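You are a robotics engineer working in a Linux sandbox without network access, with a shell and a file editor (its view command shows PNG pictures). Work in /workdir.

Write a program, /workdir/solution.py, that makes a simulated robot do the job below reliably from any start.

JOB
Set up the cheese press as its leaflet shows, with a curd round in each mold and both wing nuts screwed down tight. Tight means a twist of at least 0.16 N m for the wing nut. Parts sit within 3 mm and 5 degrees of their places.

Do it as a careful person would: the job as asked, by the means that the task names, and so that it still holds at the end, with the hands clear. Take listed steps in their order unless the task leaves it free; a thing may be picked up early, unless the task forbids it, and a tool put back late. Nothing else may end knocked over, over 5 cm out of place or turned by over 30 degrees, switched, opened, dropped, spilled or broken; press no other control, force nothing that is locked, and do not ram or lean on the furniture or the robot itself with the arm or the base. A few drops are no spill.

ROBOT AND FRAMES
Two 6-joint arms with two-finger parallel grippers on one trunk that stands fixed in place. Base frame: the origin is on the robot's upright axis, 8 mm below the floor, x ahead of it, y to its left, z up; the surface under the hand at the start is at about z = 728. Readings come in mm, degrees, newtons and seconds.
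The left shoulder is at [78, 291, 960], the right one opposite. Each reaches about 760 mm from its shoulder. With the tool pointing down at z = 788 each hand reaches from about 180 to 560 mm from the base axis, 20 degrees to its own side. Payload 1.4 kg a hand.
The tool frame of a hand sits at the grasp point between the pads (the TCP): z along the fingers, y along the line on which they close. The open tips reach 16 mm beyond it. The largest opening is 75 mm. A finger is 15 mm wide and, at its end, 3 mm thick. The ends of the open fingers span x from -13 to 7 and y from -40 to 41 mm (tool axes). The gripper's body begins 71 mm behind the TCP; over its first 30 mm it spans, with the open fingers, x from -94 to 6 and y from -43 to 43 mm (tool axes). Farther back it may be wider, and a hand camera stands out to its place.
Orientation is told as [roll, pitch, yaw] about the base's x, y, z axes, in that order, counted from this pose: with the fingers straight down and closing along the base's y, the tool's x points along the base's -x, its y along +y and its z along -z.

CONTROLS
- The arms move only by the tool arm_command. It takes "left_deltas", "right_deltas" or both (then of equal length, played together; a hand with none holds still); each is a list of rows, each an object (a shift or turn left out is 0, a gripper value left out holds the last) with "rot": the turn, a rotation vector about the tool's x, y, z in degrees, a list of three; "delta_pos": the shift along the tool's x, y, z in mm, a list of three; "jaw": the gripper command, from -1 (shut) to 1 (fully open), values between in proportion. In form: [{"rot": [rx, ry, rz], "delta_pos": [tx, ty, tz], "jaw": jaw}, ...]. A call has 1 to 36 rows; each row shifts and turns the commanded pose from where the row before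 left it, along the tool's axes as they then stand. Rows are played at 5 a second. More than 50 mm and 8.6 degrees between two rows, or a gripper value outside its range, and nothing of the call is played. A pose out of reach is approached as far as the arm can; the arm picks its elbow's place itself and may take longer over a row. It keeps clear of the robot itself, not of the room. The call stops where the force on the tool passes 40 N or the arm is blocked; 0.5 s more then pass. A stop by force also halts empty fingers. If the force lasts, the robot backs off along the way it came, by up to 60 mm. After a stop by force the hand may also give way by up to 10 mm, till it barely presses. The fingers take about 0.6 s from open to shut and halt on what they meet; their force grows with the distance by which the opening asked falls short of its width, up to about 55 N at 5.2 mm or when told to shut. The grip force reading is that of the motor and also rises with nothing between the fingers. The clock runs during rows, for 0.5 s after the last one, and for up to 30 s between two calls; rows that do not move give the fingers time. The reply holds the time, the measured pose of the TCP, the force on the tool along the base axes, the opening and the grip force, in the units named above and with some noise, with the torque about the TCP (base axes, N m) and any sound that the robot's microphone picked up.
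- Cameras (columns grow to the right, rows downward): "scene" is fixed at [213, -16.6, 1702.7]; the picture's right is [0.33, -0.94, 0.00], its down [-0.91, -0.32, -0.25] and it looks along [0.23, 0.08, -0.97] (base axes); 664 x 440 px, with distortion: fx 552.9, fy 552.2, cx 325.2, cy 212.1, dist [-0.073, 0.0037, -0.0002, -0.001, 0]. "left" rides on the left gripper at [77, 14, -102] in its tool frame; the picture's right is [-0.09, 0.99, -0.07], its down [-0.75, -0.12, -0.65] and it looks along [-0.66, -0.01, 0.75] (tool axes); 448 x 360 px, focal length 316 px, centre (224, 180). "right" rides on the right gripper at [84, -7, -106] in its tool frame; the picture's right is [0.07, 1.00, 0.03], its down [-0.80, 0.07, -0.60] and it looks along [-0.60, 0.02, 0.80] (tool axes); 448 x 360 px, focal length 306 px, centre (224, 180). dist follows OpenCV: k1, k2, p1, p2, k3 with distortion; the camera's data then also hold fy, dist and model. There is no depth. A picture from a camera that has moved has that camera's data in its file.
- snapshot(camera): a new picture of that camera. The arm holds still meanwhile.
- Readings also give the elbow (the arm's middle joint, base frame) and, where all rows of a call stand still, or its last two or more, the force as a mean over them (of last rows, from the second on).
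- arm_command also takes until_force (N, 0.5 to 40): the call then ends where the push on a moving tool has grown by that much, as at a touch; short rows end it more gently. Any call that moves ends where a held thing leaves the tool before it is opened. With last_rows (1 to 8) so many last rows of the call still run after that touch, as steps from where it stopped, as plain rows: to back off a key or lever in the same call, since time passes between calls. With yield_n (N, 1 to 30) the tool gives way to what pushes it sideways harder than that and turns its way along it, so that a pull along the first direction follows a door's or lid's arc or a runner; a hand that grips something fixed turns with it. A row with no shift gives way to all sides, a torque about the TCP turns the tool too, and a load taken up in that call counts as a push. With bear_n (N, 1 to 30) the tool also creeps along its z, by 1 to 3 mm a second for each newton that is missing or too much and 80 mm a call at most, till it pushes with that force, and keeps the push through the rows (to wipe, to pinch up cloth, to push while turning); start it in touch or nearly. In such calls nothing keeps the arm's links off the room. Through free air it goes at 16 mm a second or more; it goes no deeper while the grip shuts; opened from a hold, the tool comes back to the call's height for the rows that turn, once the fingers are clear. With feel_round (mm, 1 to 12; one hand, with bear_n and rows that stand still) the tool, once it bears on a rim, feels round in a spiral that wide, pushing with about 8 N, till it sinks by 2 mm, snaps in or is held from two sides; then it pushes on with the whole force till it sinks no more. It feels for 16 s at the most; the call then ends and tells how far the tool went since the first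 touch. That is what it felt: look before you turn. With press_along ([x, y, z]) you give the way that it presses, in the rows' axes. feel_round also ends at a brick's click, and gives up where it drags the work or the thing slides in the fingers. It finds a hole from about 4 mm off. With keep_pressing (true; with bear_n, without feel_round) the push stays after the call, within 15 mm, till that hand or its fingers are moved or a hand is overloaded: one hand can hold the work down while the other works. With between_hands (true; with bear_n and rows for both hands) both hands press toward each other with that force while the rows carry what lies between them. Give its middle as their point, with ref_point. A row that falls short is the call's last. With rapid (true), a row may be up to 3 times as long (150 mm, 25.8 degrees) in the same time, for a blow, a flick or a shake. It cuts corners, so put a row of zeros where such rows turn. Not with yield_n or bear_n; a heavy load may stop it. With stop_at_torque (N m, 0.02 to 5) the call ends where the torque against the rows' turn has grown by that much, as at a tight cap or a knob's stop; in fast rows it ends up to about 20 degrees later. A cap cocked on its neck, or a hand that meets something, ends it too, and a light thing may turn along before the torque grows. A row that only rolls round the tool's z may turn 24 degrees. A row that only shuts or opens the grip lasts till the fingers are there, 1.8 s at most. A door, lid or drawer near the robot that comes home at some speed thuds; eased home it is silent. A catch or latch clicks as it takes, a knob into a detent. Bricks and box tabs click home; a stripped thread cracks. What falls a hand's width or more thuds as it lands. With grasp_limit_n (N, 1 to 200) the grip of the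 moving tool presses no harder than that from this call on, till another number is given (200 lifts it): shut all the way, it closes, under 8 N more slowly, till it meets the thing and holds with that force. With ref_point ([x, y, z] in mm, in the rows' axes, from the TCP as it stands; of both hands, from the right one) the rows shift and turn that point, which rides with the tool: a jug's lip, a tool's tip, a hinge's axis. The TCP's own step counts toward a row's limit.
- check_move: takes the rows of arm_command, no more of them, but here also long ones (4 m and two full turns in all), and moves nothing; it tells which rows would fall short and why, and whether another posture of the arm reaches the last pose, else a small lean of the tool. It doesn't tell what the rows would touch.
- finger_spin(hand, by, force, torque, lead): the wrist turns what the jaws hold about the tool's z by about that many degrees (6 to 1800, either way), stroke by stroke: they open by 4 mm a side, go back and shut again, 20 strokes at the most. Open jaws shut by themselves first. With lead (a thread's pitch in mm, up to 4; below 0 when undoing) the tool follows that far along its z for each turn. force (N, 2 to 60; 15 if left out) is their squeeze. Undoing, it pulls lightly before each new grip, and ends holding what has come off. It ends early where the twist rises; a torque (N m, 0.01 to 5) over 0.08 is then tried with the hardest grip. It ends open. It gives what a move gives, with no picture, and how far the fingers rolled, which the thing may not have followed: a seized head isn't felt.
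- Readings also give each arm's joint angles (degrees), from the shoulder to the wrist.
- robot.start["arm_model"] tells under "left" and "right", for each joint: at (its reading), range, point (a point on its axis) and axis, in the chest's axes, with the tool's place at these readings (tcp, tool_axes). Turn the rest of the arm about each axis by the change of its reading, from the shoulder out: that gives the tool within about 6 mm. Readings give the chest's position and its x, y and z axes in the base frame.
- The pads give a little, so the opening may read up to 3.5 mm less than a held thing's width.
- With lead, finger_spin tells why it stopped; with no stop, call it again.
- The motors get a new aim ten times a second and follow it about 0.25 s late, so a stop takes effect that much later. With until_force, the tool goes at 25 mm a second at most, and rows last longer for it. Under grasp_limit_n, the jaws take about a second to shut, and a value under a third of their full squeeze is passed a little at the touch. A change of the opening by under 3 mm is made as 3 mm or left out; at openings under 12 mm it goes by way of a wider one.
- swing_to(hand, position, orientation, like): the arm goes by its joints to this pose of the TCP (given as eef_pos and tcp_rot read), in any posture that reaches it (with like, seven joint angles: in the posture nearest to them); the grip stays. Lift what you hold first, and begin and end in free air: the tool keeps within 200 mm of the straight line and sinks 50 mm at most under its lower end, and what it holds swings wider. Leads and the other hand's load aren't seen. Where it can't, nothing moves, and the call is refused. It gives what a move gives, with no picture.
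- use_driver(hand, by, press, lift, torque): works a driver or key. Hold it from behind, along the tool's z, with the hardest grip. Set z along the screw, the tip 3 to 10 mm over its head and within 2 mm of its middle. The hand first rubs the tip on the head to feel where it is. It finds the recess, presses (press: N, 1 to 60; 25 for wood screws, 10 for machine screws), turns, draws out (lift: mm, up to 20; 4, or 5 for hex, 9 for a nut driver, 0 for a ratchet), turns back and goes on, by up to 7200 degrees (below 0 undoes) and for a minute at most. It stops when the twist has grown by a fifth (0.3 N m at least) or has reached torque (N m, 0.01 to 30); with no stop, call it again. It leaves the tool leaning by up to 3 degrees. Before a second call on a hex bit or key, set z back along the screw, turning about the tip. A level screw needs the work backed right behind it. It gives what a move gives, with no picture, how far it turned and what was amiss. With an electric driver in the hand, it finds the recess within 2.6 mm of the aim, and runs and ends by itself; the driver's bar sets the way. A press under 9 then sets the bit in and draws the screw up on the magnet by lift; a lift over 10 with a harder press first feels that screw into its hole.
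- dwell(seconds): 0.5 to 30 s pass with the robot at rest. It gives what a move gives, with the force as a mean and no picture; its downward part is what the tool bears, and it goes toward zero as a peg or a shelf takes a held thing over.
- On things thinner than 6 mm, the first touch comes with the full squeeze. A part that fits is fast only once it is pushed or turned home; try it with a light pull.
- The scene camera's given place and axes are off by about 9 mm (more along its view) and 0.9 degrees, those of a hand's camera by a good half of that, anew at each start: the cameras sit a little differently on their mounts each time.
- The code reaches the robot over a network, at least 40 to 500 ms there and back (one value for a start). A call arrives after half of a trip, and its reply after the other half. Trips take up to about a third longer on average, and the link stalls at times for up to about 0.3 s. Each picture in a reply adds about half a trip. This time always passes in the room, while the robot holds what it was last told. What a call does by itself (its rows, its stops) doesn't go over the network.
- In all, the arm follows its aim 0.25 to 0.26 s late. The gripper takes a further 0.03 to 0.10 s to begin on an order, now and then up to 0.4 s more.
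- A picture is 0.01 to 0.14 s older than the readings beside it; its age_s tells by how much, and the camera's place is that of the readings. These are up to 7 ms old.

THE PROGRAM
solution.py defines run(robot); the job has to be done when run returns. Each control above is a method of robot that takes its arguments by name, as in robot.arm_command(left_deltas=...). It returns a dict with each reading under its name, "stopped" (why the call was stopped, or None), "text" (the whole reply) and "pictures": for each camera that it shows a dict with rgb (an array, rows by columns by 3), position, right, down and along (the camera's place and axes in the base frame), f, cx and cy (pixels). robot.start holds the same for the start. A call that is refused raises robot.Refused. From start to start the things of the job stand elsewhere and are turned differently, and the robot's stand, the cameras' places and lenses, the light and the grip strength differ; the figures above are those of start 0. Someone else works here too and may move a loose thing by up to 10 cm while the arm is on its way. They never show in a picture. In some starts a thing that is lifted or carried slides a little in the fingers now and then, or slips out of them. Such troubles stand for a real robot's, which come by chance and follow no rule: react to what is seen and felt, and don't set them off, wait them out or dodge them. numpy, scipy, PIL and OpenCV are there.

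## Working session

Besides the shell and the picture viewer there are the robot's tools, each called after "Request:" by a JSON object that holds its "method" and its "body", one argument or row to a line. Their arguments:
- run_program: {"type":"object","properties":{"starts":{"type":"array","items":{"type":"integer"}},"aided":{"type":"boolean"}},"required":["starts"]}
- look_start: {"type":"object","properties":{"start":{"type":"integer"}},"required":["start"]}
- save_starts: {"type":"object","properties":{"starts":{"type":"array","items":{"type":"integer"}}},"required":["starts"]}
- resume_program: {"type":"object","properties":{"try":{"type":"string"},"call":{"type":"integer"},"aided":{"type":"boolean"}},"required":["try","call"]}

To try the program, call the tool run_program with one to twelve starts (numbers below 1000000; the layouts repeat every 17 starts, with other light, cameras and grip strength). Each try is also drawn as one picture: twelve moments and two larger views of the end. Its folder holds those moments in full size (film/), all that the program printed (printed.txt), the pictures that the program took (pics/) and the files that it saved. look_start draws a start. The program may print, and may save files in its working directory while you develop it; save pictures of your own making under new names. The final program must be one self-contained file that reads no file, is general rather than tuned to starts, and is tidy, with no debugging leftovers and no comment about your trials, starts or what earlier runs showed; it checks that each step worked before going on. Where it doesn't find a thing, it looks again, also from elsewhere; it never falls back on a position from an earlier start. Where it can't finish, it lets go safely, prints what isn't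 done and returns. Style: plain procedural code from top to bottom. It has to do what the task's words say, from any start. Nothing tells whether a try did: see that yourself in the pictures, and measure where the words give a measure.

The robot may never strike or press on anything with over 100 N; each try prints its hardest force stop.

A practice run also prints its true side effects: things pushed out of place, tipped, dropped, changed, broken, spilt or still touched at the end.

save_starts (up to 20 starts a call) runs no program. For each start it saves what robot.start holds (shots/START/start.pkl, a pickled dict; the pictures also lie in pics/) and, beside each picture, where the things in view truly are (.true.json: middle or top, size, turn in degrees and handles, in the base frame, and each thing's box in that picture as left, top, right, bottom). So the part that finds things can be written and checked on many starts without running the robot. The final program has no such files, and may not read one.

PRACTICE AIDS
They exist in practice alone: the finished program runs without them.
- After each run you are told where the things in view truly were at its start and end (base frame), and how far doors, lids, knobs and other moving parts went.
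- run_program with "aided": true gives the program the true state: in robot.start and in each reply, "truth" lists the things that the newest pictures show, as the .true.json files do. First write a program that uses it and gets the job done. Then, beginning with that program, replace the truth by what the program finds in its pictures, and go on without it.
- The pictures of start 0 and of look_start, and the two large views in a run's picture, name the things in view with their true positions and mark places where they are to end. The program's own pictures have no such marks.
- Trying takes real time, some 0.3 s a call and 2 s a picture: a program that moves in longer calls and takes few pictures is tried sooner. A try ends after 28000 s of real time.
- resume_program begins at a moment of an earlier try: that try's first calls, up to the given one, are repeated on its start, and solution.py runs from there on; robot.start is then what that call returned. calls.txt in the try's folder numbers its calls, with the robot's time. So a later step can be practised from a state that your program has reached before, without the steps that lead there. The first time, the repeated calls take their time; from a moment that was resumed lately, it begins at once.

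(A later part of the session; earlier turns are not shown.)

```bash
cd /workdir; ls dev | tr '\n' ' '; echo; ls runs | tr '\n' ' '; echo; grep -il "twist" runs/*/printed.txt runs/*/*.txt runs/*/*.log 2>/dev/null | sort -u | tr '\n' ' '; echo; cat dev/ck.py | head -70; sed -n 1920,1934p solution.py; grep -n "load=" solution.py
```

```text
alldry.sh ba.py ba1.pkl ba12.pkl ba15.pkl ba2.py ba3.py ba7.pkl build.py cache cal1.pkl cal12.pkl cal15.pkl cal7.pkl ck.py cmp.py common.py dims.py dims2.py dry.py e.py e1.py e10.py e11.py e12.py e13.py e14.py e15.py e16.py e17.py e18.py e19.py e2.py e20.py e20b.py e21.py e22.py e3.py e51.py e52.py e53.py e54.py e55.py e56.py e57.py e58.py e59.py e60.py e70.py e71.py e72.py e9.py ed.py final.py final_046.py final_050.py final_052.py final_059.py keep kin.py lg.sh lib.py log.txt logf.py m0.png m1.png m2.png m243.png mg.py mg2.py mks.py mont.py pic.py probe.py rec.py rp.py sh.py sm.py stop.py t1.py t10.py t100.py t101.py t102.py t103.py t104.py t105.py t106.py t107.py t108.py t109.py t11.py t110.py t12.py t13.py t14.py t15.pkl t15.py t16.py t17.py t18.py t19.py t2.py t20.py t21.py t22.py t23.py t3.py t30.py t31.py t32.py t33.py t34.py t35.py t36.py t37.py t4.py t40.py t41.py t42.py t43.py t44.py t45.py t46.py t47.py t48.py t49.py t5.py t50.py t51.py t52.py t53.py t54.py t55.py t56.py t57.py t6.py t60.py t61.py t62.py t63.py t64.py t65.py t66.py t67.py t68.py t69.py t7.py t70.py t71.py t72.py t73.py t74.py t75.py t8.py t80.py t81.py t82.py t83.py t84.py t85.py t86.py t9.py t90.py t91.py t92.py t93.py t94.py t95.py t96.py t97.py t98.py t99.py tr.py v.png v1.png v102.png v108.png v232.png v235.png x1.py x10.py x11.py x2.py x3.py x4.py x5.py x6.py x7.py x8.py x9.py zm.py 
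002_start1 003_start0 004_start0 006_start1 007_start1 007_start12 007_start15 007_start7 008_start15 009_start15 010_start102 010_start103 010_start104 010_start105 010_start106 010_start107 010_start108 010_start109 010_start110 010_start111 010_start112 010_start113 011_start105 012_start105 013_start102 013_start108 013_start109 014_start102 014_start107 014_start109 015_start102 016_start102 017_start102 018_start102 019_start102 020_start102 021_start102 022_start102 023_start102 024_start102 024_start104 024_start107 024_start110 025_start114 025_start115 025_start116 025_start117 025_start118 026_start105 026_start106 026_start108 026_start109 027_start122 027_start123 027_start125 027_start126 028_start122 029_start120 029_start122 029_start125 029_start128 030_start119 030_start121 030_start124 030_start127 030_start129 030_start130 030_start131 030_start132 032_start136 032_start138 032_start141 032_start144 033_start146 033_start147 033_start150 033_start152 034_start143 034_start148 034_start149 034_start151 035_start139 035_start140 035_start145 035_start160 036_start163 036_start164 036_start167 036_start169 037_start169 038_start166 038_start170 038_start174 038_start186 039_start171 039_start172 039_start173 039_start175 039_start176 039_start177 040_start178 040_start179 040_start180 040_start181 040_start182 040_start183 042_start111 042_start128 042_start145 042_start179 043_start184 043_start185 043_start187 043_start191 043_start194 043_start196 044_start197 044_start200 044_start203 044_start204 044_start211 044_start213 045_start205 045_start206 045_start207 045_start209 045_start210 045_start212 046_start220 046_start221 046_start222 046_start223 046_start224 046_start225 048_start220 049_start220 050_start226 050_start227 050_start228 050_start229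 050_start230 050_start231 051_start227 051_start230 051_start247 051_start264 052_start232 052_start233 052_start234 052_start235 052_start236 052_start237 056_start232 056_start235 056_start247 056_start264 057_start232 058_start232 059_start238 059_start239 059_start244 059_start245 059_start248 059_start249 060_start241 060_start243 060_start252 060_start281 
runs/024_start107/log.txt runs/024_start110/log.txt runs/027_start125/log.txt runs/027_start126/log.txt runs/029_start120/log.txt runs/029_start125/log.txt runs/029_start128/log.txt runs/032_start136/log.txt runs/032_start138/log.txt runs/032_start141/log.txt runs/032_start144/log.txt runs/033_start147/log.txt runs/033_start150/log.txt runs/033_start152/log.txt runs/034_start148/log.txt runs/034_start149/log.txt runs/034_start151/log.txt runs/035_start139/log.txt runs/035_start140/log.txt runs/035_start145/log.txt runs/035_start160/log.txt runs/036_start163/log.txt runs/036_start164/log.txt runs/036_start167/log.txt runs/036_start169/log.txt runs/038_start174/log.txt runs/038_start186/log.txt runs/039_start171/log.txt runs/039_start172/log.txt runs/039_start173/log.txt runs/039_start175/log.txt runs/039_start176/log.txt runs/039_start177/log.txt runs/043_start184/log.txt runs/043_start185/log.txt runs/043_start187/log.txt runs/043_start191/log.txt runs/043_start194/log.txt runs/043_start196/log.txt runs/044_start197/log.txt runs/044_start200/log.txt runs/044_start203/log.txt runs/044_start204/log.txt runs/044_start211/log.txt runs/044_start213/log.txt runs/045_start205/log.txt runs/045_start206/log.txt runs/045_start207/log.txt runs/045_start209/log.txt runs/045_start210/log.txt runs/045_start212/log.txt runs/051_start227/log.txt runs/051_start230/log.txt runs/051_start247/log.txt 
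import pickle as _pk
def _allviews():
    return {id(v):v for t in WORLD['things'] for v in t.get('views',[])}.values()
def checkpoint(name):
    R=WORLD['robot']
    if 'i' in R.__dict__: return
    keep=[(v,{k:v.pop(k) for k in ('looks','colour','edges','bins') if k in v}) for v in _allviews()]
    WORLD['calls']=WORLD.get('calls0',0)+len(R.log)
    _pk.dump((ARMS,{k:x for k,x in WORLD.items() if k not in('robot','survey')}),open(f'ck{name}.pkl','wb'))
    if not __import__('os').path.exists('survey.pkl'): _pk.dump([{k:v[k] for k in ('hand','f','centre','angles','way','slack','spots','looks','pose','jacobian')} for v in WORLD['survey']] if not keep or all('looks' in v for v in WORLD['survey']) else [dict({k:v[k] for k in ('hand','f','centre','angles','way','slack','spots','pose','jacobian')},looks=v['looks'] if 'looks' in v else [d for u,d in keep if u is v][0]['looks']) for v in WORLD['survey']],open('survey.pkl','wb'))
    for v,d in keep: v.update(d)
    log(f'ck{name}={WORLD["calls"]}')
def restore(robot,path):
    A,W=_pk.load(open(path,'rb')); ARMS.update(A); WORLD.update(W,robot=robot,calls0=W.get('calls',142 if 'next' in W and W['next']==1 else 52))
    for v in _allviews(): 'angles' in v and prepare_view(v)
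    for a in ARMS.values(): a.setdefault('ahead',[]); a.setdefault('load',0)
    for a in ARMS.values(): a.setdefault('tried',[]); a.setdefault('adrift',False)
    sp=__import__('os').path.dirname(path)+'/survey.pkl'
    if __import__('os').path.exists(sp): WORLD['survey']=_pk.load(open(sp,'rb'))
    WORLD.setdefault('to_clutter',ndimage.distance_transform_edt(WORLD['clutter']<25)*CELL)
    WORLD.setdefault('base',None); WORLD.setdefault('unsure',None); WORLD.setdefault('chance',np.random.default_rng(0))
def startup(robot):
    begin(robot); V=survey(); calibrate(V)
    for v in V: prepare_view(v)
    find_board(V); take_stock(V); note(robot.last if 'left_eef_pos' in robot.last else robot.start)
    log('stock %.3f'%WORLD['scale'],' '.join(t['kind'][:3]+str(int(100*t['worth'])) for t in WORLD['things']))
def tr(kind,near=None):
    names={'nut':'wing nut','base':'press base','washer':'thick washer','bar':'pressure bar'}
    T=[t for t in WORLD['robot'].truth if t['name']==names[kind]]
    if near is not None: T=sorted(T,key=lambda t:norm(t['centre']-near))[:1]
    return [(*map(int,t['centre']),int(t['yaw']),t['tilt'],{k:x for k,x in t.items() if k not in('name','centre','yaw','tilt','size','foot_top_z')}) for t in T]


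# ---------------------------------------------------------------- setting the parts up

# In the leaflet's order: each kind's distance from the base's middle, the height of its place, and
# the height of the top of what it has to pass over or into on its way there.
STACK = {'pan': (0, 27, ROD_TOP), 'curd': (SEAT_X, 34, 34), 'mold': (SEAT_X, 30, 70.4),
         'follower': (SEAT_X, 70.4, 87.6), 'bar': (0, 110.6, ROD_TOP), 'spring': (ROD_X, 128, ROD_TOP),
         'washer': (ROD_X, 153, ROD_TOP), 'nut': (ROD_X, ROD_TOP - 3.3, ROD_TOP)}
PLACES = [(kind, side * STACK[kind][0]) for kind in STACK for side in (1, -1)[:COUNTS[kind]]]
NUT_SEAT, THREAD_PITCH = 161.7, 1.27
TIGHT = 0.16
LEAD = np.array([6, 6, 6, 1])
SWINGS = (0, 0, 0.45, -0.45, 0.9, -0.9, 0.2, -0.2, 1.35, -1.35)

791:                          sag=np.zeros(6), opening=OPENING, held=None, load=0, ahead=[], tried=[], adrift=False,
1527:               load=WEIGHT.get(thing['kind'], 0) * WORLD['scale'] ** 3)
1535:        arm.update(held=None, load=0)
1763:    arm.update(held=None, load=0, sag=np.zeros(6))
2309:    arm.update(held=None, load=0, ahead=[], sag=np.zeros(6))
```

```bash
cd /workdir; sed -n 1085,1235p solution.py; sed -n 1251,1385p solution.py; sed -n 1617,1621p solution.py
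```

```text
             *[(6, (x, y, -74), 17) for x in np.linspace(-83, -9, 5) for y in np.linspace(-38, 38, 5)],
             *[(6, (x, 0, -125), 16) for x in (0, 20, 40, 60)]]
CAMERA_RADIUS = 20
WIDEST = 475


def finger_balls(opening):
    balls = []
    for z in (14.7, 11, 6, 0, -8, -18, -30, -43, -54):
        least, most, _, back = (np.interp(-z, -FINGER[:, 0], column) for column in FINGER.T[1:])
        count = 2 + int((most - least - back) / max(0.7 * back, 5))
        balls += [(x, side * (opening + back) / 2, z, back / 2) for side in (1, -1)
                  for x in np.linspace(least + back / 2, most - back / 2, count)]
    return np.array(balls)


def arm_balls(hand, postures, opening, loaded=True):
    """The places (posture, ball, xyz) and radii of balls that cover an arm and what it holds."""
    arm, links = ARMS[hand], chain(hand, postures, foot_error(hand))
    on_tool = [finger_balls(opening), [[*point(mount(hand), -13 * Z), CAMERA_RADIUS]]]
    if loaded and arm['held']:
        skin = carry(arm['hold'], SHAPES[arm['held']['kind']]['skin'] * arm['held']['size'])
        on_tool.append(np.c_[skin, np.zeros(len(skin))])
    on_tool = np.vstack(on_tool)
    places = [carry(links[link], np.array([place], float)) for link, place, _ in ARM_BALLS]
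    return (np.concatenate([carry(links[6], on_tool[:, :3]), *places], -2),
            np.r_[on_tool[:, 3], [radius for _, _, radius in ARM_BALLS]])


def map_clutter(bare):
    """A cautious guess at the height of whatever stands beside and behind the board."""
    board, points = WORLD['board'], at_height(PLAN, ground(PLAN) + 10)
    ahead = board['pose'][:2, 1] * np.sign(board['pose'][0, 1])
    behind = (PLAN - board['pose'][:2, 3]) @ ahead > -169 * board['size'][1]
    clutter = ndimage.binary_opening((bare < 0.15) & (off_board(PLAN) > 5) & behind, iterations=2)
    for thing in WORLD['things']:
        clutter &= distance(thing, points) > 25
    breadth = ndimage.maximum_filter(ndimage.distance_transform_edt(clutter), 25) * CELL
    WORLD['clutter'] = np.maximum(clutter * np.minimum(1.5 * breadth, 60), behind * (off_board(PLAN) - 130))
    WORLD['to_clutter'] = ndimage.distance_transform_edt(WORLD['clutter'] < 25) * CELL


def on_map(name, points):
    cells = np.clip(((points[..., :2] - PLAN[0, 0]) / CELL).astype(int), 0, np.array(PLAN.shape[:2]) - 1)
    return WORLD[name][cells[..., 0], cells[..., 1]]


def clearance(hand, postures, opening, things, loaded=True):
    """The least gap between the arm and its surroundings in each posture.

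    Not loaded, it rates grips: the fingers may then graze the ground, and an idle other arm counts as parked.
    """
    arm, other = ARMS[hand], ARMS[OTHER[hand]]
    points, radii = arm_balls(hand, postures, opening, loaded)
    above = points[..., 2] - WORLD['board']['pose'][2, 3]
    clutter = on_map('clutter', points)
    as_read = forward(hand, postures + arm['angles'] - arm['posture']) @ inv(tool_at(hand, postures))
    x, y, z = np.moveaxis(carry(as_read, points), -1, 0)
    gaps = np.min([np.where(clutter > 0, above + BOARD_THICKNESS - clutter, 99), WIDEST - abs(y),
                   np.hypot(np.maximum(x - PLATE_FRONT, 0), z - np.clip(z, PLATE_LOW, PLATE_HIGH))
                   + 8 * (radii == CAMERA_RADIUS),
                   np.maximum(np.hypot(x - 60, abs(y) - 300) - 60, abs(z - 920) - 70),
                   np.hypot(x + 40, np.maximum(abs(y) - 40, 0)) - 85], 0)
    for thing in things:
        near = norm(points - middle(thing), axis=-1) < SHAPES[thing['kind']]['reach'] + radii + 30
        gaps[near] = np.minimum(gaps[near], distance(thing, points[near]))
    for posture in (other['posture'], *other['ahead']) if loaded or other['held'] else [PARKED[OTHER[hand]]]:
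        places, sizes = arm_balls(OTHER[hand], posture, other['width'])
        near = ((points > places.min(0) - 110) & (points < places.max(0) + 110)).all(-1)
        gaps[near] = np.minimum(gaps[near], (cdist(points[near], places) - sizes).min(1))
    heights, beside = np.array([above, above + BOARD_THICKNESS]) - radii, off_board(points) - radii - 1
    over_board, over_table = heights if loaded else 2.5 * heights + 3.5
    return np.min([gaps - radii, np.max([over_board, beside, 0.4 * beside], 0), over_table], (0, 2))


def joint_room(postures):
    """How many degrees the joint nearest to its limit has left; below zero if out of reach."""
    room = np.minimum(postures - LOWEST, HIGHEST - postures).min(-1)
    return np.nan_to_num(np.minimum(room, (postures[..., 2] + 66) / 2), nan=-99)


def room(hand, postures):
    return joint_room(postures - ARMS[hand]['calibration'][:6])


def lying_about(but=None):
    return [thing for thing in WORLD['things']
            if thing is not but and all(thing is not arm['held'] for arm in ARMS.values())]


def straight(hand, start, goal, step):
    """The postures that take the tool from one pose to another along a straight line."""
    shift, rotation = goal[:3, 3] - start[:3, 3], turn_of(goal[:3, :3] @ start[:3, :3].T)
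    count = 1 + int(max(norm(shift), 3 * norm(rotation)) / step)
    return posture_for(hand, np.array([frame(start[:3, 3] + shift * part, turn(rotation * part) @ start[:3, :3])
                                       for part in np.linspace(0, 1, count + 1)[1:]]))


def ways_to(hand, goal):
    """Lists of postures that lead to a goal: level ones for a loaded hand, then many by length."""
    arm, chance = ARMS[hand], np.random.default_rng(0)
    start, ways = arm['posture'], [[]]
    for _ in range(400):
        marks = np.sort(chance.choice([0, 0, 0.2, 0.5, 0.8, 1, 1], chance.integers(1, 4)))
        stops = start + np.outer(marks, goal - start)
        inward, upward, aside = chance.random((3, len(stops), 1)) ** 1.5
        stops += (HOME - stops) * ([0, 1, 1, 1, 0.5, 0] * inward + [0.6, 0, 0, 0, 0, 0] * aside ** 3)
        stops -= upward * [0, 40, 0, 0, 0, 0]
        if room(hand, stops).min() > 0 and stops[:, 1].min() > -35:
            ways.append(list(np.repeat(stops, 2, 0)))
    ways.sort(key=lambda way: sum(norm(step * [1, 1, 1, 0.7, 0.5, 0.3]) + 3
                                  for step in np.diff([start, *way, goal], axis=0)))
    ends = arm['tool'], tool_at(hand, goal)
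    for rise in (140, 100, 70, 45, 20, 0) if arm['held'] else ():
        up, over = (shifted(end, Z * (max(ends[0][2, 3], ends[1][2, 3]) + rise - end[2, 3])) for end in ends)
        way = np.vstack([straight(hand, a, b, 30) for a, b in ((ends[0], up), (up, over), (over, ends[1]))])
        if room(hand, way).min() > 0 and abs(np.diff(way, axis=0)).max() < 30:
            ways.insert(0, list(way))
    return ways


def free_way(hand, goal):
    """The first way to a posture that keeps well clear of everything, or else the clearest; None if all are blocked."""
    arm, best, best_gap = ARMS[hand], None, -np.inf
    for way in ways_to(hand, goal):
        postures = np.vstack([arm['posture'], subdivide(hand, [arm['posture'], *way, goal], 20)])
        gaps = clearance(hand, postures, max(arm['width'], arm['opening']), lying_about())
        gone = 0.3 * np.r_[0, norm(np.diff(tool_at(hand, postures)[:, :3, 3], axis=0), axis=1).cumsum()]
        wanted = np.minimum(np.minimum(gaps[0] + gone, gaps[-1] + gone[-1] - gone) - 5, 22)
        needed = np.minimum(np.minimum(wanted, gaps[0] + gone / 10 - 5), 3)
        if (gaps - wanted).min() > best_gap and (gaps > needed).all():
            best, best_gap = [*way, goal], (gaps - wanted).min()
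        if best_gap >= 0:
            break
    return best


def travel(hand, *goals, rest=2):
    """Goes to the first of the postures to which there is a free way."""
    arm = ARMS[hand]
    if arm['adrift'] and not arm['held']:
        restart_command(hand)
    way = next(filter(None, (free_way(hand, goal) for goal in goals if np.isfinite(goal).all())), None)
    if not way:
        raise RuntimeError(f'no free way for the {hand} arm')
    step = 44 if not arm['held'] else 14 if arm['held']['kind'] == 'base' else 32
    stopped = follow(hand, way, step, rest)
    if stopped and (stopped != 'out of reach' or abs(arm['posture'] - way[-1]).max() > 8):
        raise RuntimeError(f'the {hand} arm was stopped: {stopped}')


def grip_on(place, depth, rotation):
    """A tool pose in a thing's frame that has a place between the fingers, depth mm past the TCP."""
    return frame(place, rotation @ DOWN) @ frame([-np.interp(depth, [0, 13], [-2, 2]), 0, -depth])


# Where each kind is held: place, depth between the fingers, turn of the hand, width, handicap.
HANDLES = {
    'base': [((ROD_X, 0, z), -2, turn(Z * spin), 2 * ROD_RADIUS, 20 * abs(np.cos(np.radians(spin))) + handicap)
             for z, handicap in ((75, 0.6), (110, 0), (150, 0.5)) for spin in range(0, 360, 30)],
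    'pan': [((x, 36.2, 10), 11, turn(Z * spin), 3, abs(x) / 8) for x in range(-32, 33, 8) for spin in (0, 180)],
    'bar': [((x, 0, 10), 8, turn(0 * Z), 30.6, abs(x) / 8) for x in range(-36, 37, 12)],
    'curd': [((0, 0, 22), depth, turn(0 * Z), 46, depth / 3) for depth in (6, 12)],
    'mold': [((0, 0, z), 6, turn(0 * Z), 55.7, (46 - z) / 7) for z in (46, 32)],
    'follower': [((0, 0, 32), 7, turn(0 * Z), 22, 0)],
    'spring': [((0, 0, z), depth, turn(0 * Z), 17, depth / 2) for z, depth in ((15, 8), (15, 12))],
    'washer': [((0, 0, 5.2), 12.5, turn(0 * Z), 24, 0)],
    'nut': [((0, 0, 14.4), 8, turn(Z * 90), WING_SPAN, 0), ((0, 0, 5.5), 12.5, turn(0 * Z), 15.5, 3),
            *[((0, 0, 5.8), 12, turn(X * 90) @ turn(Z * spin), OVER_HUB, 0) for spin in (0, 180)]]}
STEEPEST = {'pan': 30, 'bar': 40, 'washer': 50, 'nut': 50, 'base': 80}


def grips(thing):
    """The ways to hold a thing: the tool's pose in its frame, the width held, and a handicap.

    For a thing that is awkward to get at, skewed copies of them are added.
    """
    kind = thing['kind']
    steepest, scale = STEEPEST.get(kind, 110), WORLD['scale']
    skews = [np.zeros(6), *np.random.default_rng(0).uniform(-1, 1, (24 * thing['awkward'], 6))]
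    pitches, found = range(-steepest, steepest + 1, 5 if steepest == 50 else 10), []
    for (place, depth, rotation, width, handicap), pitch, skew in itertools.product(HANDLES[kind], pitches, skews):
        askew = turn(Y * pitch) @ turn(skew[:3] * [14, 5, 4 if width == WING_SPAN else 14])
        grip = grip_on(np.array(place) * scale, depth, rotation @ askew) @ frame(skew[3:] * [2, 0, 2])
        found.append((grip, width * scale, handicap + abs(pitch) / (30 if kind == 'base' else 10) + 3 * norm(skew)))
    return [np.array(column) for column in zip(*found)]


def symmetries(thing):
    """The turns in its own frame that leave a thing looking the same."""
    kind, centre = thing['kind'], SHAPES[thing['kind']]['middle'] * Z * thing['size']
    spins = range(0, 360, 15 if is_round(kind) else 180)
    flips = (0, 180) if kind in ('bar', 'curd', 'mold', 'spring', 'washer') else (0,)
    return np.array([frame(centre, turn(Z * spin) @ turn(X * flip)) @ frame(-centre)
                     for flip in flips for spin in spins])


def way_out(tools):
    """The direction in which open fingers leave a thing: between upward and backward."""
    closing = tools[..., :3, 1]
    return unit(Z - closing * closing[..., 2:] - tools[..., :3, 2])


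def shifted(poses, shift):
    moved = poses.copy()
    moved[..., :3, 3] += shift
    return moved


def rate_tools(hand, stages, opening, things):
    """How good each of many tool poses is; stages holds them and the poses that the hand passes with them."""
    postures = posture_for(hand, np.array(stages))
    spare = room(hand, postures).min(0)
    gaps = np.where(spare > 0, 7.0, -4)
    for stage in postures:
        left = np.flatnonzero(gaps > -4)
        for batch in (left[first:first + 2000] for first in range(0, len(left), 2000)):
            gaps[batch] = np.minimum(gaps[batch], clearance(hand, stage[batch], opening, things, False))
    worth = -12 * np.exp(-gaps / 2.5) - 12 / (np.clip(spare, 0, 12) + 2) - abs(postures[..., 5].mean(0)) / 120
    return np.where(gaps > -4, worth, -np.inf)


def rate_grips(hand, thing, poses, moves, slack, things, wanted=True):
    """For each wanted grip on a thing at any of these poses: the best tool pose and its worth.

    The fingers stand open by slack; the hand makes the given moves, or goes along its way out if none.
    """
    holds, widths, _ = grips(thing)
    copies = (np.array(poses)[:, None] @ symmetries(thing)).reshape(-1, 4, 4)
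    tools = copies @ holds[:, None]
    worth = np.full(tools.shape[:2], -np.inf)
    for width in np.unique(widths):
        chosen = ((widths == width) & wanted)[:, None] & (tools[..., 2, 2] < -0.1)
        some = tools[chosen]
        stages = [move @ some for move in moves] or [shifted(some, back * way_out(some)) for back in (0, 15, 45)]
        worth[chosen] = rate_tools(hand, stages, min(width + slack, OPENING), things)
    if not moves:
        worth -= 8 * screened(middle(thing) - 10 * X, (tools @ mount(hand))[..., :3, 3] + 15 * Z)
        for tried in ARMS[hand]['tried']:
            worth -= 5 * (norm((tools - tried) * [50, 50, 50, 1], axis=(-2, -1)) < 35)
    return tools[np.arange(len(tools)), worth.argmax(1)], worth.max(1)


# ---------------------------------------------------------------- looking, taking and putting down

SQUEEZE = {'curd': 3, 'mold': 15, 'spring': 20, 'follower': 30, 'washer': 30, 'nut': 30}
WEIGHT = {'base': 5.35, 'bar': 0.75, 'pan': 0.5, 'curd': 0.6}
TIPPING = {'curd': 24, 'mold': 24, 'follower': 24, 'spring': 16, 'washer': 24, 'nut': 16}
# The worth of a grip that will do, and of one that is hardly to be used.
FAIR, POOR = -14, -24
SLACK = (14, 9)
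LIFT = [frame(), frame(35 * Z)]
RAKED = 80


def park(hand):
    if abs(ARMS[hand]['posture'] - PARKED[hand]).max() > 5:
        travel(hand, PARKED[hand], rest=0)


def vantage(hand, place, distances, slopes, appeal):
    """Brings the hand's camera to look at a place; appeal rates the directions of view."""
    options = np.array(list(itertools.product(distances, slopes, range(-130, 131, 10), (-25, 0, 25))))
    cameras = np.array([frame(place, turn(Z * bearing) @ turn(Y * (slope - 90)) @ DOWN @ turn(Z * (roll + 90)))
                        @ frame(-far * Z, turn(X * -8)) for far, slope, bearing, roll in options])
    postures = posture_for(hand, cameras @ inv(mount(hand)))
    good = room(hand, postures) > 1
    options, eyes, postures = options[good], cameras[good, :3, 3], postures[good]
    gaps = clearance(hand, postures, ARMS[hand]['width'], lying_about()) if good.any() else np.zeros(1)
    if gaps.max() < 5:
        raise RuntimeError(f'the {hand} camera cannot look there')
    worth = appeal(unit(place - eyes)) - 30 * np.exp(-gaps / 8) - options[:, 0] / 100 - abs(options[:, 3]) / 80
    balls, radii = arm_balls(OTHER[hand], ARMS[OTHER[hand]]['posture'], ARMS[OTHER[hand]]['width'], False)
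    beyond = np.maximum((balls - place) @ unit(eyes - place).T, 30)
    aside = norm(balls[:, None] - place - beyond[..., None] * unit(eyes - place), axis=-1) - radii[:, None]
    worth += np.clip(aside.min(0), -10, 15) / 8 - 6 * screened(place - 30 * X, eyes)
    for thing in lying_about():
        if distance(thing, place[None])[0] > 12:
            worth -= 2 * hides(thing, np.tile(place, (len(eyes), 1)), eyes)
    goals = []
    for _ in range(4):
        goals.append(postures[worth.argmax()])
        worth -= 10 * (abs(postures - goals[-1]).max(1) < 30)
    travel(hand, *goals, rest=3)


def wing_grip():
    place, depth, rotation, _, _ = HANDLES['nut'][0]
    return grip_on(np.array(place) * WORLD['scale'], depth, rotation)
```

```bash
cd /workdir; grep -n -i "twist" src/*.py | grep log; grep -i "twist" runs/045_start209/log.txt | tail -40 | cut -c1-220; cat dev/x6.py; cat dev/build.py; cat dev/rec.py; cat dev/rp.py; ls runs/045_start209 runs/051_start247 | tr '\n' ' '
```

```text
src/p8_set.py:323:        log('twist', '%.0f' % spin, nut['height'], arm['torque'][2], arm['force'], (wing_grip() @ inv(tool) @ arm['tool'] @ inv(wing_grip()))[:3, 3], arm['width'], nut['felt'][:2])
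[867 1592s] twist 168 166.03 0.10 [5.3 4.9 2.1] [0.49 -0.79 0.19] 38.50 [-0.47 0.05]
[868 1594s] twist 123 165.87 0.12 [4.2 2.8 1.4] [0.33 -0.42 0.32] 38.50 [-0.50 0.06]
[876 1611s] twist 258 165.71 0.08 [-5.7 -5.1 0.8] [-0.1 -1.6 -0.7] 38.50 [-0.56 -0.03]
[877 1614s] twist 213 165.55 0.10 [5.5 5.1 1.6] [0.0 -2.0 -0.8] 38.50 [-0.70 -0.08]
[878 1616s] twist 168 165.39 0.08 [4.1 4.1 0.4] [0.4 -1.6 -0.6] 38.50 [-0.82 -0.05]
[879 1620s] twist 123 165.23 0.05 [4.7 2.3 0.7] [-0.4 -1.5 -0.7] 38.50 [-0.84 0.06]
[887 1636s] twist 260 165.08 0.09 [-4.8 -3.8 -0.4] [0.6 0.0 -1.6] 38.50 [-0.80 0.05]
[888 1639s] twist 215 164.92 0.09 [4.8 4.2 -0.5] [0.4 0.5 -1.5] 38.50 [-0.75 0.05]
[889 1642s] twist 170 164.76 0.06 [5.7 3.7 0.9] [0.6 0.3 -1.7] 38.50 [-0.75 0.02]
[890 1645s] twist 125 164.60 0.06 [4.6 3.2 0.0] [0.4 1.0 -1.4] 38.50 [-0.74 -0.05]
[891 1646s] twist 120 164.58 0.05 [3.7 3.2 0.1] [0.3 0.8 -1.4] 38.50 [-0.74 -0.05]
[900 1664s] twist 258 164.42 0.08 [-1.9 -1.8 0.0] [0.3 -0.2 -1.5] 38.50 [-0.73 -0.07]
[901 1667s] twist 213 164.27 0.06 [6.3 3.8 0.6] [0.1 -0.2 -1.6] 38.50 [-0.75 -0.07]
[902 1670s] twist 168 164.11 0.08 [5.0 4.6 -0.1] [-0.2 -0.1 -1.4] 38.50 [-0.75 -0.04]
[903 1673s] twist 123 163.95 0.10 [4.8 2.1 0.6] [0.3 -0.4 -1.2] 38.50 [-0.79 -0.01]
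[911 1689s] twist 257 163.79 0.08 [-4.8 -2.5 -0.4] [0.63 -0.20 0.81] 38.50 [-0.76 -0.05]
[912 1691s] twist 242 163.74 0.08 [-6.3 -5.1 -0.3] [0.11 -0.10 0.89] 38.50 [-0.76 -0.05]
[913 1693s] twist 227 163.68 0.08 [-3.0 -1.6 0.2] [0.01 -0.12 0.86] 38.50 [-0.76 -0.05]
[914 1695s] twist 212 163.63 0.04 [6.2 4.5 1.2] [0.28 -0.17 0.82] 38.50 [-0.77 -0.06]
[915 1696s] twist 197 163.58 0.09 [3.5 3.3 -0.9] [0.06 -0.07 0.85] 38.50 [-0.77 -0.05]
[916 1698s] twist 182 163.52 0.09 [4.7 3.1 0.8] [0.23 0.13 0.68] 38.50 [-0.78 -0.06]
[917 1700s] twist 167 163.47 0.06 [5.6 3.9 -0.1] [0.13 0.21 0.75] 38.50 [-0.78 -0.06]
[918 1702s] twist 152 163.42 0.09 [5.2 2.2 0.9] [0.06 -0.11 0.84] 38.50 [-0.78 -0.06]
[919 1704s] twist 137 163.37 0.10 [5.0 3.9 0.5] [-0.19 -0.16 0.86] 38.50 [-0.78 -0.05]
[920 1705s] twist 122 163.31 0.05 [3.6 1.5 0.6] [-0.3 0.1 1.1] 38.50 [-0.77 -0.06]
[928 1720s] twist 288 163.26 0.06 [-3.9 -3.8 0.1] [0.48 -0.51 0.89] 38.50 [-0.76 -0.07]
[929 1722s] twist 273 163.21 0.07 [-4.8 -4.4 0.5] [0.12 -0.36 0.80] 38.50 [-0.76 -0.08]
[930 1724s] twist 258 163.15 0.10 [-4.5 -3.0 0.1] [0.00 -0.62 0.70] 38.50 [-0.77 -0.09]
[931 1726s] twist 243 163.10 0.07 [-6.0 -3.5 0.3] [-0.05 -0.74 0.61] 38.50 [-0.78 -0.10]
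[932 1728s] twist 228 163.05 0.06 [-3.7 -1.7 0.5] [-0.02 -0.55 0.51] 38.50 [-0.79 -0.11]
[933 1729s] twist 213 163.00 0.11 [5.9 3.5 1.1] [0.25 -0.66 0.61] 38.50 [-0.81 -0.12]
[934 1731s] twist 198 162.94 0.10 [5.4 3.3 1.2] [0.32 -0.50 0.63] 38.50 [-0.82 -0.12]
[935 1733s] twist 183 162.89 0.08 [4.4 3.7 0.7] [0.08 -0.65 0.62] 38.50 [-0.84 -0.12]
[936 1735s] twist 168 162.84 0.04 [5.6 3.5 1.1] [1.1 -0.1 0.5] 38.50 [-0.85 -0.14]
[937 1736s] twist 153 162.78 0.05 [4.0 1.0 0.7] [1.5 0.4 0.8] 38.50 [-0.87 -0.17]
[938 1738s] twist 138 162.73 0.18 [4.6 2.3 0.5] [1.3 0.5 0.8] 38.50 [-0.89 -0.20]
[939 1740s] twist 133 162.71 0.24 [5.3 3.0 0.4] [1.1 0.6 0.9] 38.50 [-0.90 -0.21]
[940 1741s] twist 128 162.70 0.31 [5.2 2.3 1.8] [1.2 0.7 1.0] 38.50 [-0.91 -0.22]
[941 1743s] twist 123 162.68 0.33 [5.2 1.8 0.2] [0.64 0.35 0.90] 38.50 [-0.91 -0.22]
[942 1744s] twist 120 162.67 0.33 [4.0 1.7 0.7] [1.0 0.5 1.2] 38.50 [-0.92 -0.22]
_first_look,_next_step=first_look,next_step
def first_look(aside):
    if RESUME: return restore(WORLD['robot'],RESUME)
    _first_look(aside); WORLD['step']=0
    log('stock %.3f'%WORLD['scale'],' '.join(t['kind'][:3]+str(int(100*t['worth'])) for t in WORLD['things']))
def next_step():
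    checkpoint(WORLD['step']); WORLD['step']+=1
    log('STEP',WORLD['step'],undone()[0] if WORLD['base'] else 'base')
    _next_step()
def succeeds(action,*a):
    try: action(*a); return True
    except Exception as m:
        print(f'Mishap at step {WORLD.get("step")}: {m}.'); log('MISHAP',m)
        if not isinstance(m,(RuntimeError,WORLD['robot'].Refused)): _tb.print_exc(file=__import__('sys').stdout)
        return False
# usage: build.py [dev files] [from=run_start:ck] [upto=n]
import glob,sys,re
o=dict(a.split('=') for a in sys.argv[1:] if '=' in a); X=[a for a in sys.argv[1:] if '=' not in a]
src=''.join(open(f).read() for f in sorted(glob.glob('/workdir/src/p*.py')))
R=None
if 'from' in o:
    d,c=o['from'].split(':'); d=sorted(glob.glob('/workdir/runs/*'+d+'*'))[-1]; R=f'{d}/ck{c}.pkl'
    print(d,re.findall(r'ck%s=\d+'%c,open(d+'/log.txt').read()))
if X: src+=f'RESUME={R!r}; UPTO={o.get("upto",26)}; MISHAPS={o.get("mis",3)}\n'
for x in X: src+=open(f'/workdir/dev/{x}.py').read()+'\n\n'
src=src.rstrip('\n')+'\n'
compile(src,'solution.py','exec'); open('/workdir/solution.py','w').write(src); print(src.count('\n'),'lines')
import pickle as _pk, time as _time, traceback as _tb
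np.set_printoptions(precision=2,suppress=True,linewidth=200)
class Rec:
    def __init__(s,r):
        s.r=r; s.start=r.start; s.Refused=r.Refused; s.log=[]; s.clock=0; s.truth=r.start.get('truth'); s.wait=0
    def __getattr__(s,name):
        def call(**k):
            t=_time.time()
            try: out=getattr(s.r,name)(**k)
            except s.r.Refused as e:
                s.log.append((name,k,str(e))); print('REFUSED',name,e); raise
            s.wait+=_time.time()-t
            o=dict(out); o['pictures']={c:{a:b for a,b in p.items() if a!='rgb'} for c,p in out.get('pictures',{}).items()}
            s.log.append((name,k,o)); s.clock=out.get('clock',s.clock); s.last=out; s.truth=out.get('truth') or s.truth
            extra=[l for l in out['text'].split('\n') if not l.startswith(('left_','right_','chest','clock','truth'))]
            extra=' | '.join(extra)
            if name not in('snapshot','check_move') and (out['stopped'] or any(w in extra for w in ('reach','leant','sound','heard','felt','feel','roll'))): print('   [%d %.0fs]'%(len(s.log),s.clock),name,extra[:400])
            return out
        return call
_run=run
def run(robot):
    R=Rec(robot); t=_time.time()
    try: _run(R)
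    except Exception: _tb.print_exc(file=__import__('sys').stdout)
    finally:
        _pk.dump((robot.start,R.log),open('rec.pkl','wb')); _pk.dump(SHOWN,open('shown.pkl','wb')); print('real %.0f s, robot %.0f s'%(_time.time()-t,R.wait))
# rp.py run ck [stop]: replay one step with the current code
from lib import *
import lib,warnings,traceback; warnings.simplefilter('ignore')
R=replay(sys.argv[1],sys.argv[2],int(sys.argv[3]) if len(sys.argv)>3 else None)
try: next_step()
except End: print('end')
except RuntimeError as e: print(e,[f.name for f in traceback.extract_tb(e.__traceback__)][2:])
runs/045_start209: calls.txt ck10.pkl ck11.pkl ck12.pkl ck13.pkl ck14.pkl ck15.pkl ck16.pkl ck8.pkl ck9.pkl film.png log.txt printed.txt rec.pkl shown.pkl solution.py survey.pkl  runs/051_start247: calls.txt ck0.pkl ck1.pkl ck10.pkl ck11.pkl ck12.pkl ck13.pkl ck14.pkl ck15.pkl ck16.pkl ck17.pkl ck18.pkl ck2.pkl ck3.pkl ck4.pkl ck5.pkl ck6.pkl ck7.pkl ck8.pkl ck9.pkl film.png log.txt printed.txt rec.pkl shown.pkl solution.py survey.pkl 
```

```bash
cd /workdir; cat > dev/t120.py <<'E'
import glob,re,numpy as np
for f in sorted(glob.glob('/workdir/runs/0[3-5]*/log.txt')):
    if int(f.split('/')[3][:3])<35: continue
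    seqs=[];cur=[];lastc=-999
    for l in open(f):
        m=re.match(r'\[(\d+) \d+s\] twist (\S+) (\S+) (\S+) \[([^\]]*)\]',l)
        if m:
            c=int(m[1])
            if c-lastc>30 and cur: seqs.append(cur);cur=[]
            lastc=c;cur.append((float(m[2]),float(m[3]),float(m[4]),float(m[5].split()[2])))
    if cur: seqs.append(cur)
    for s in seqs:
        a=np.array(s); med=np.median(np.r_[[.08]*9,a[:,2]])
        print(f.split('/')[3][:3],f.split('/')[3][9:],'n%d h%.1f med %.2f fz %.0f|'%(len(a),a[-1,1],med,a[-3:,3].mean()),' '.join('%d:%02d'%(x[0],round(100*x[2])) for x in a[-9:]))
E
python dev/t120.py
```

```text
035 139 n68 h161.8 med 0.08 fz 1| 188:08 173:09 158:06 143:09 128:09 113:20 108:24 103:37 98:33
035 139 n48 h163.3 med 0.09 fz 0| 273:11 258:11 243:16 228:09 213:12 198:13 183:28 178:32 173:35
035 140 n55 h163.0 med 0.08 fz 0| 96:10 81:12 66:10 230:07 215:07 200:09 185:22 180:31 175:38
035 140 n72 h161.7 med 0.08 fz 0| 175:11 160:11 145:07 140:08 306:08 291:09 276:27 271:35 266:33
035 145 n73 h161.7 med 0.08 fz -1| 35:07 201:06 186:06 171:08 156:19 151:24 146:28 141:36 136:35
035 145 n70 h161.8 med 0.09 fz 0| 270:09 255:09 240:08 225:05 210:08 195:23 190:31 185:33 180:33
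035 160 n90 h161.3 med 0.08 fz 0| 53:06 38:09 202:06 187:08 172:10 157:20 152:29 147:30 142:37
035 160 n88 h161.3 med 0.08 fz -3| 116:07 101:04 264:07 249:09 234:10 219:21 214:28 209:31 204:34
036 163 n83 h161.4 med 0.08 fz 1| 156:09 141:08 126:11 111:07 96:13 81:27 76:29 71:32 66:37
036 163 n73 h162.4 med 0.08 fz 0| 272:08 257:07 242:09 227:06 212:18 207:22 202:30 197:33 192:35
036 164 n93 h160.9 med 0.08 fz 0| 54:10 39:09 24:05 20:03 186:10 171:09 156:26 151:32 146:33
036 164 n75 h162.1 med 0.08 fz 0| 120:11 105:01 90:09 255:09 240:20 235:24 230:28 225:36 220:39
036 167 n68 h161.9 med 0.08 fz -0| 102:09 87:10 72:07 57:05 221:09 206:24 201:32 196:30 191:37
036 167 n62 h162.3 med 0.08 fz 0| 227:08 212:04 197:07 182:06 167:04 152:10 137:28 132:34 127:33
036 169 n99 h160.6 med 0.08 fz 1| 182:07 167:06 152:07 137:09 122:07 107:23 102:28 97:32 92:33
036 169 n88 h161.7 med 0.08 fz 1| 276:11 261:08 246:07 231:05 216:12 201:12 186:28 181:30 176:32
038 174 n76 h161.3 med 0.08 fz 0| 112:08 97:08 82:07 67:07 233:18 228:26 223:31 218:30 213:35
038 174 n68 h161.9 med 0.08 fz 0| 187:07 172:08 157:10 142:09 307:11 292:12 277:28 272:38 267:35
038 186 n91 h161.3 med 0.07 fz 0| 201:08 186:05 171:04 156:04 141:13 126:11 111:25 106:31 101:35
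038 186 n114 h159.7 med 0.07 fz 0| 267:10 252:07 237:02 222:07 207:06 192:09 177:24 172:34 167:35
039 171 n79 h160.8 med 0.08 fz -3| 80:05 65:10 50:10 35:03 200:07 185:22 180:27 175:33 170:36
039 171 n48 h163.2 med 0.08 fz -0| 162:08 147:09 132:08 117:06 102:05 267:14 252:31 247:31 242:46
039 172 n68 h162.4 med 0.08 fz 1| 172:07 157:07 142:09 127:07 112:18 107:24 102:27 97:33 92:33
039 172 n78 h161.5 med 0.07 fz 1| 106:11 271:08 256:08 241:04 226:08 211:07 196:29 191:31 186:35
039 173 n77 h161.1 med 0.08 fz -0| 220:09 205:09 190:05 175:07 160:06 145:10 130:12 115:30 110:36
039 173 n47 h163.4 med 0.08 fz 1| 247:10 232:07 217:07 202:10 187:07 172:13 157:29 152:34 147:37
039 175 n63 h161.8 med 0.07 fz 1| 173:04 158:07 143:05 128:06 113:04 98:09 83:24 78:29 73:38
039 175 n55 h162.5 med 0.08 fz 0| 236:06 221:09 206:10 191:05 176:06 161:22 156:28 151:30 146:36
039 176 n63 h162.4 med 0.08 fz 1| 157:09 142:10 127:09 112:05 97:12 82:22 77:25 72:34 67:37
039 176 n63 h162.4 med 0.08 fz 1| 246:09 231:07 216:11 201:07 186:18 181:21 176:28 171:35 166:36
039 177 n92 h161.4 med 0.08 fz 2| 51:07 36:05 202:07 187:06 172:07 157:23 152:29 147:37 142:34
039 177 n127 h158.5 med 0.08 fz -0| 113:10 278:06 263:06 248:09 233:08 218:22 213:26 208:30 203:36
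043 184 n69 h161.8 med 0.08 fz 1| 168:08 153:07 138:09 123:12 108:05 93:11 78:25 73:32 68:35
043 184 n73 h161.4 med 0.08 fz 0| 230:10 215:06 200:06 185:08 170:08 155:23 150:29 145:35 140:50
043 185 n68 h161.8 med 0.08 fz 0| 160:08 145:04 130:07 115:13 100:04 85:21 80:28 75:29 70:35
043 185 n80 h160.8 med 0.08 fz 1| 247:09 232:08 217:11 202:07 187:08 172:24 167:27 162:32 157:34
043 187 n78 h161.2 med 0.08 fz 1| 36:09 200:06 185:10 170:08 155:08 140:07 125:25 120:30 115:36
043 187 n75 h161.3 med 0.09 fz -0| 202:09 187:08 172:07 157:09 142:09 127:13 292:23 287:33 282:36
043 191 n68 h162.1 med 0.09 fz -1| 98:08 83:06 68:11 65:09 230:22 225:24 220:28 215:32 210:38
043 191 n22 h165.1 med 0.09 fz 1| 279:10 234:09 189:07 144:09 140:07 277:09 232:13 187:10 142:11
043 191 n58 h161.2 med 0.09 fz 0| 196:09 181:12 166:10 151:09 317:23 312:28 307:26 302:35 297:34
043 194 n91 h161.3 med 0.08 fz -0| 51:09 36:08 201:04 186:08 171:07 156:22 151:30 146:36 141:36
043 196 n79 h161.6 med 0.08 fz -2| 51:06 36:06 21:07 186:06 171:20 166:23 161:30 156:32 151:38
044 197 n84 h161.3 med 0.08 fz 0| 161:07 146:07 131:07 116:10 101:09 86:21 81:30 76:32 71:31
044 197 n99 h160.2 med 0.08 fz 0| 166:06 151:06 136:10 121:06 106:20 282:25 277:30 272:33 267:35
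044 200 n107 h160.3 med 0.08 fz 1| 201:06 186:07 171:08 156:06 141:05 126:12 111:29 106:32 101:34
044 200 n92 h161.2 med 0.08 fz 0| 272:04 257:08 242:09 227:07 212:05 197:16 182:31 177:31 172:67
044 203 n83 h161.8 med 0.07 fz 1| 203:11 188:08 173:11 158:07 143:07 128:24 123:28 118:35 113:35
044 203 n106 h160.0 med 0.07 fz 0| 283:11 268:06 253:09 238:10 223:04 208:07 193:12 178:31 173:35
044 204 n59 h162.5 med 0.08 fz 1| 123:07 108:05 93:05 78:07 63:05 48:09 35:13 200:31 195:37
044 204 n72 h161.8 med 0.08 fz -0| 165:08 150:08 135:07 120:10 287:18 282:21 277:28 272:36 267:34
044 211 n76 h162.3 med 0.08 fz 1| 36:08 201:10 186:08 171:07 156:07 141:22 136:23 131:32 126:37
044 211 n86 h161.4 med 0.08 fz 1| 116:09 101:10 267:11 252:06 237:09 222:13 207:28 202:40 197:36
044 213 n74 h161.7 med 0.08 fz 0| 95:07 80:06 65:08 50:09 214:05 199:05 184:26 179:31 174:37
044 213 n65 h162.4 med 0.08 fz 2| 252:09 237:08 222:08 207:10 192:06 177:14 162:26 157:35 152:32
045 205 n74 h161.2 med 0.07 fz 0| 82:07 67:07 52:03 37:09 202:09 187:12 172:29 167:35 162:34
045 205 n54 h162.7 med 0.08 fz -2| 115:06 100:08 265:10 250:09 235:10 220:23 215:30 210:34 205:32
045 206 n78 h161.9 med 0.08 fz 0| 206:10 191:08 176:08 161:10 146:19 141:21 136:26 131:36 126:36
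045 206 n73 h162.1 med 0.08 fz 1| 279:08 264:09 249:08 234:08 219:05 204:19 199:24 194:35 189:33
045 207 n82 h160.9 med 0.08 fz -0| 157:09 142:10 127:10 112:06 97:17 92:22 87:28 82:35 77:35
045 207 n50 h163.4 med 0.09 fz 1| 265:10 250:09 235:10 220:12 205:17 200:24 195:31 190:36 185:32
045 209 n58 h162.3 med 0.07 fz 1| 172:10 157:07 142:08 127:06 112:07 97:02 82:24 77:29 72:33
045 209 n55 h162.7 med 0.08 fz 1| 198:10 183:08 168:04 153:05 138:18 133:24 128:31 123:33 120:33
045 210 n69 h161.9 med 0.08 fz 1| 160:06 145:07 130:10 115:09 100:03 85:06 70:28 65:30 60:32
045 210 n62 h162.5 med 0.08 fz 0| 127:06 112:07 278:08 263:08 248:07 233:25 228:27 223:32 218:35
045 212 n63 h162.0 med 0.09 fz 1| 160:12 145:10 130:12 115:10 100:14 85:13 70:29 65:35 60:44
045 212 n72 h161.3 med 0.07 fz 0| 121:05 106:04 272:10 257:10 242:09 227:08 212:25 207:29 202:39
051 227 n73 h161.8 med 0.08 fz -0| 23:09 20:09 186:08 171:08 156:08 141:25 136:26 131:31 126:34
051 227 n69 h161.9 med 0.08 fz 0| 98:05 263:07 248:08 233:08 218:18 213:23 208:28 203:36 198:35
051 230 n86 h160.8 med 0.08 fz 1| 200:05 185:09 170:10 155:09 140:08 125:13 110:28 105:32 100:42
051 230 n64 h162.2 med 0.09 fz 1| 120:11 105:10 270:07 255:13 240:10 225:15 210:35 205:29 200:48
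051 247 n83 h160.8 med 0.08 fz 0| 68:03 53:08 38:08 204:05 189:04 174:15 159:28 154:30 149:35
051 247 n60 h162.5 med 0.08 fz 0| 136:08 121:09 287:09 272:10 257:08 242:06 227:22 222:33 217:33
```

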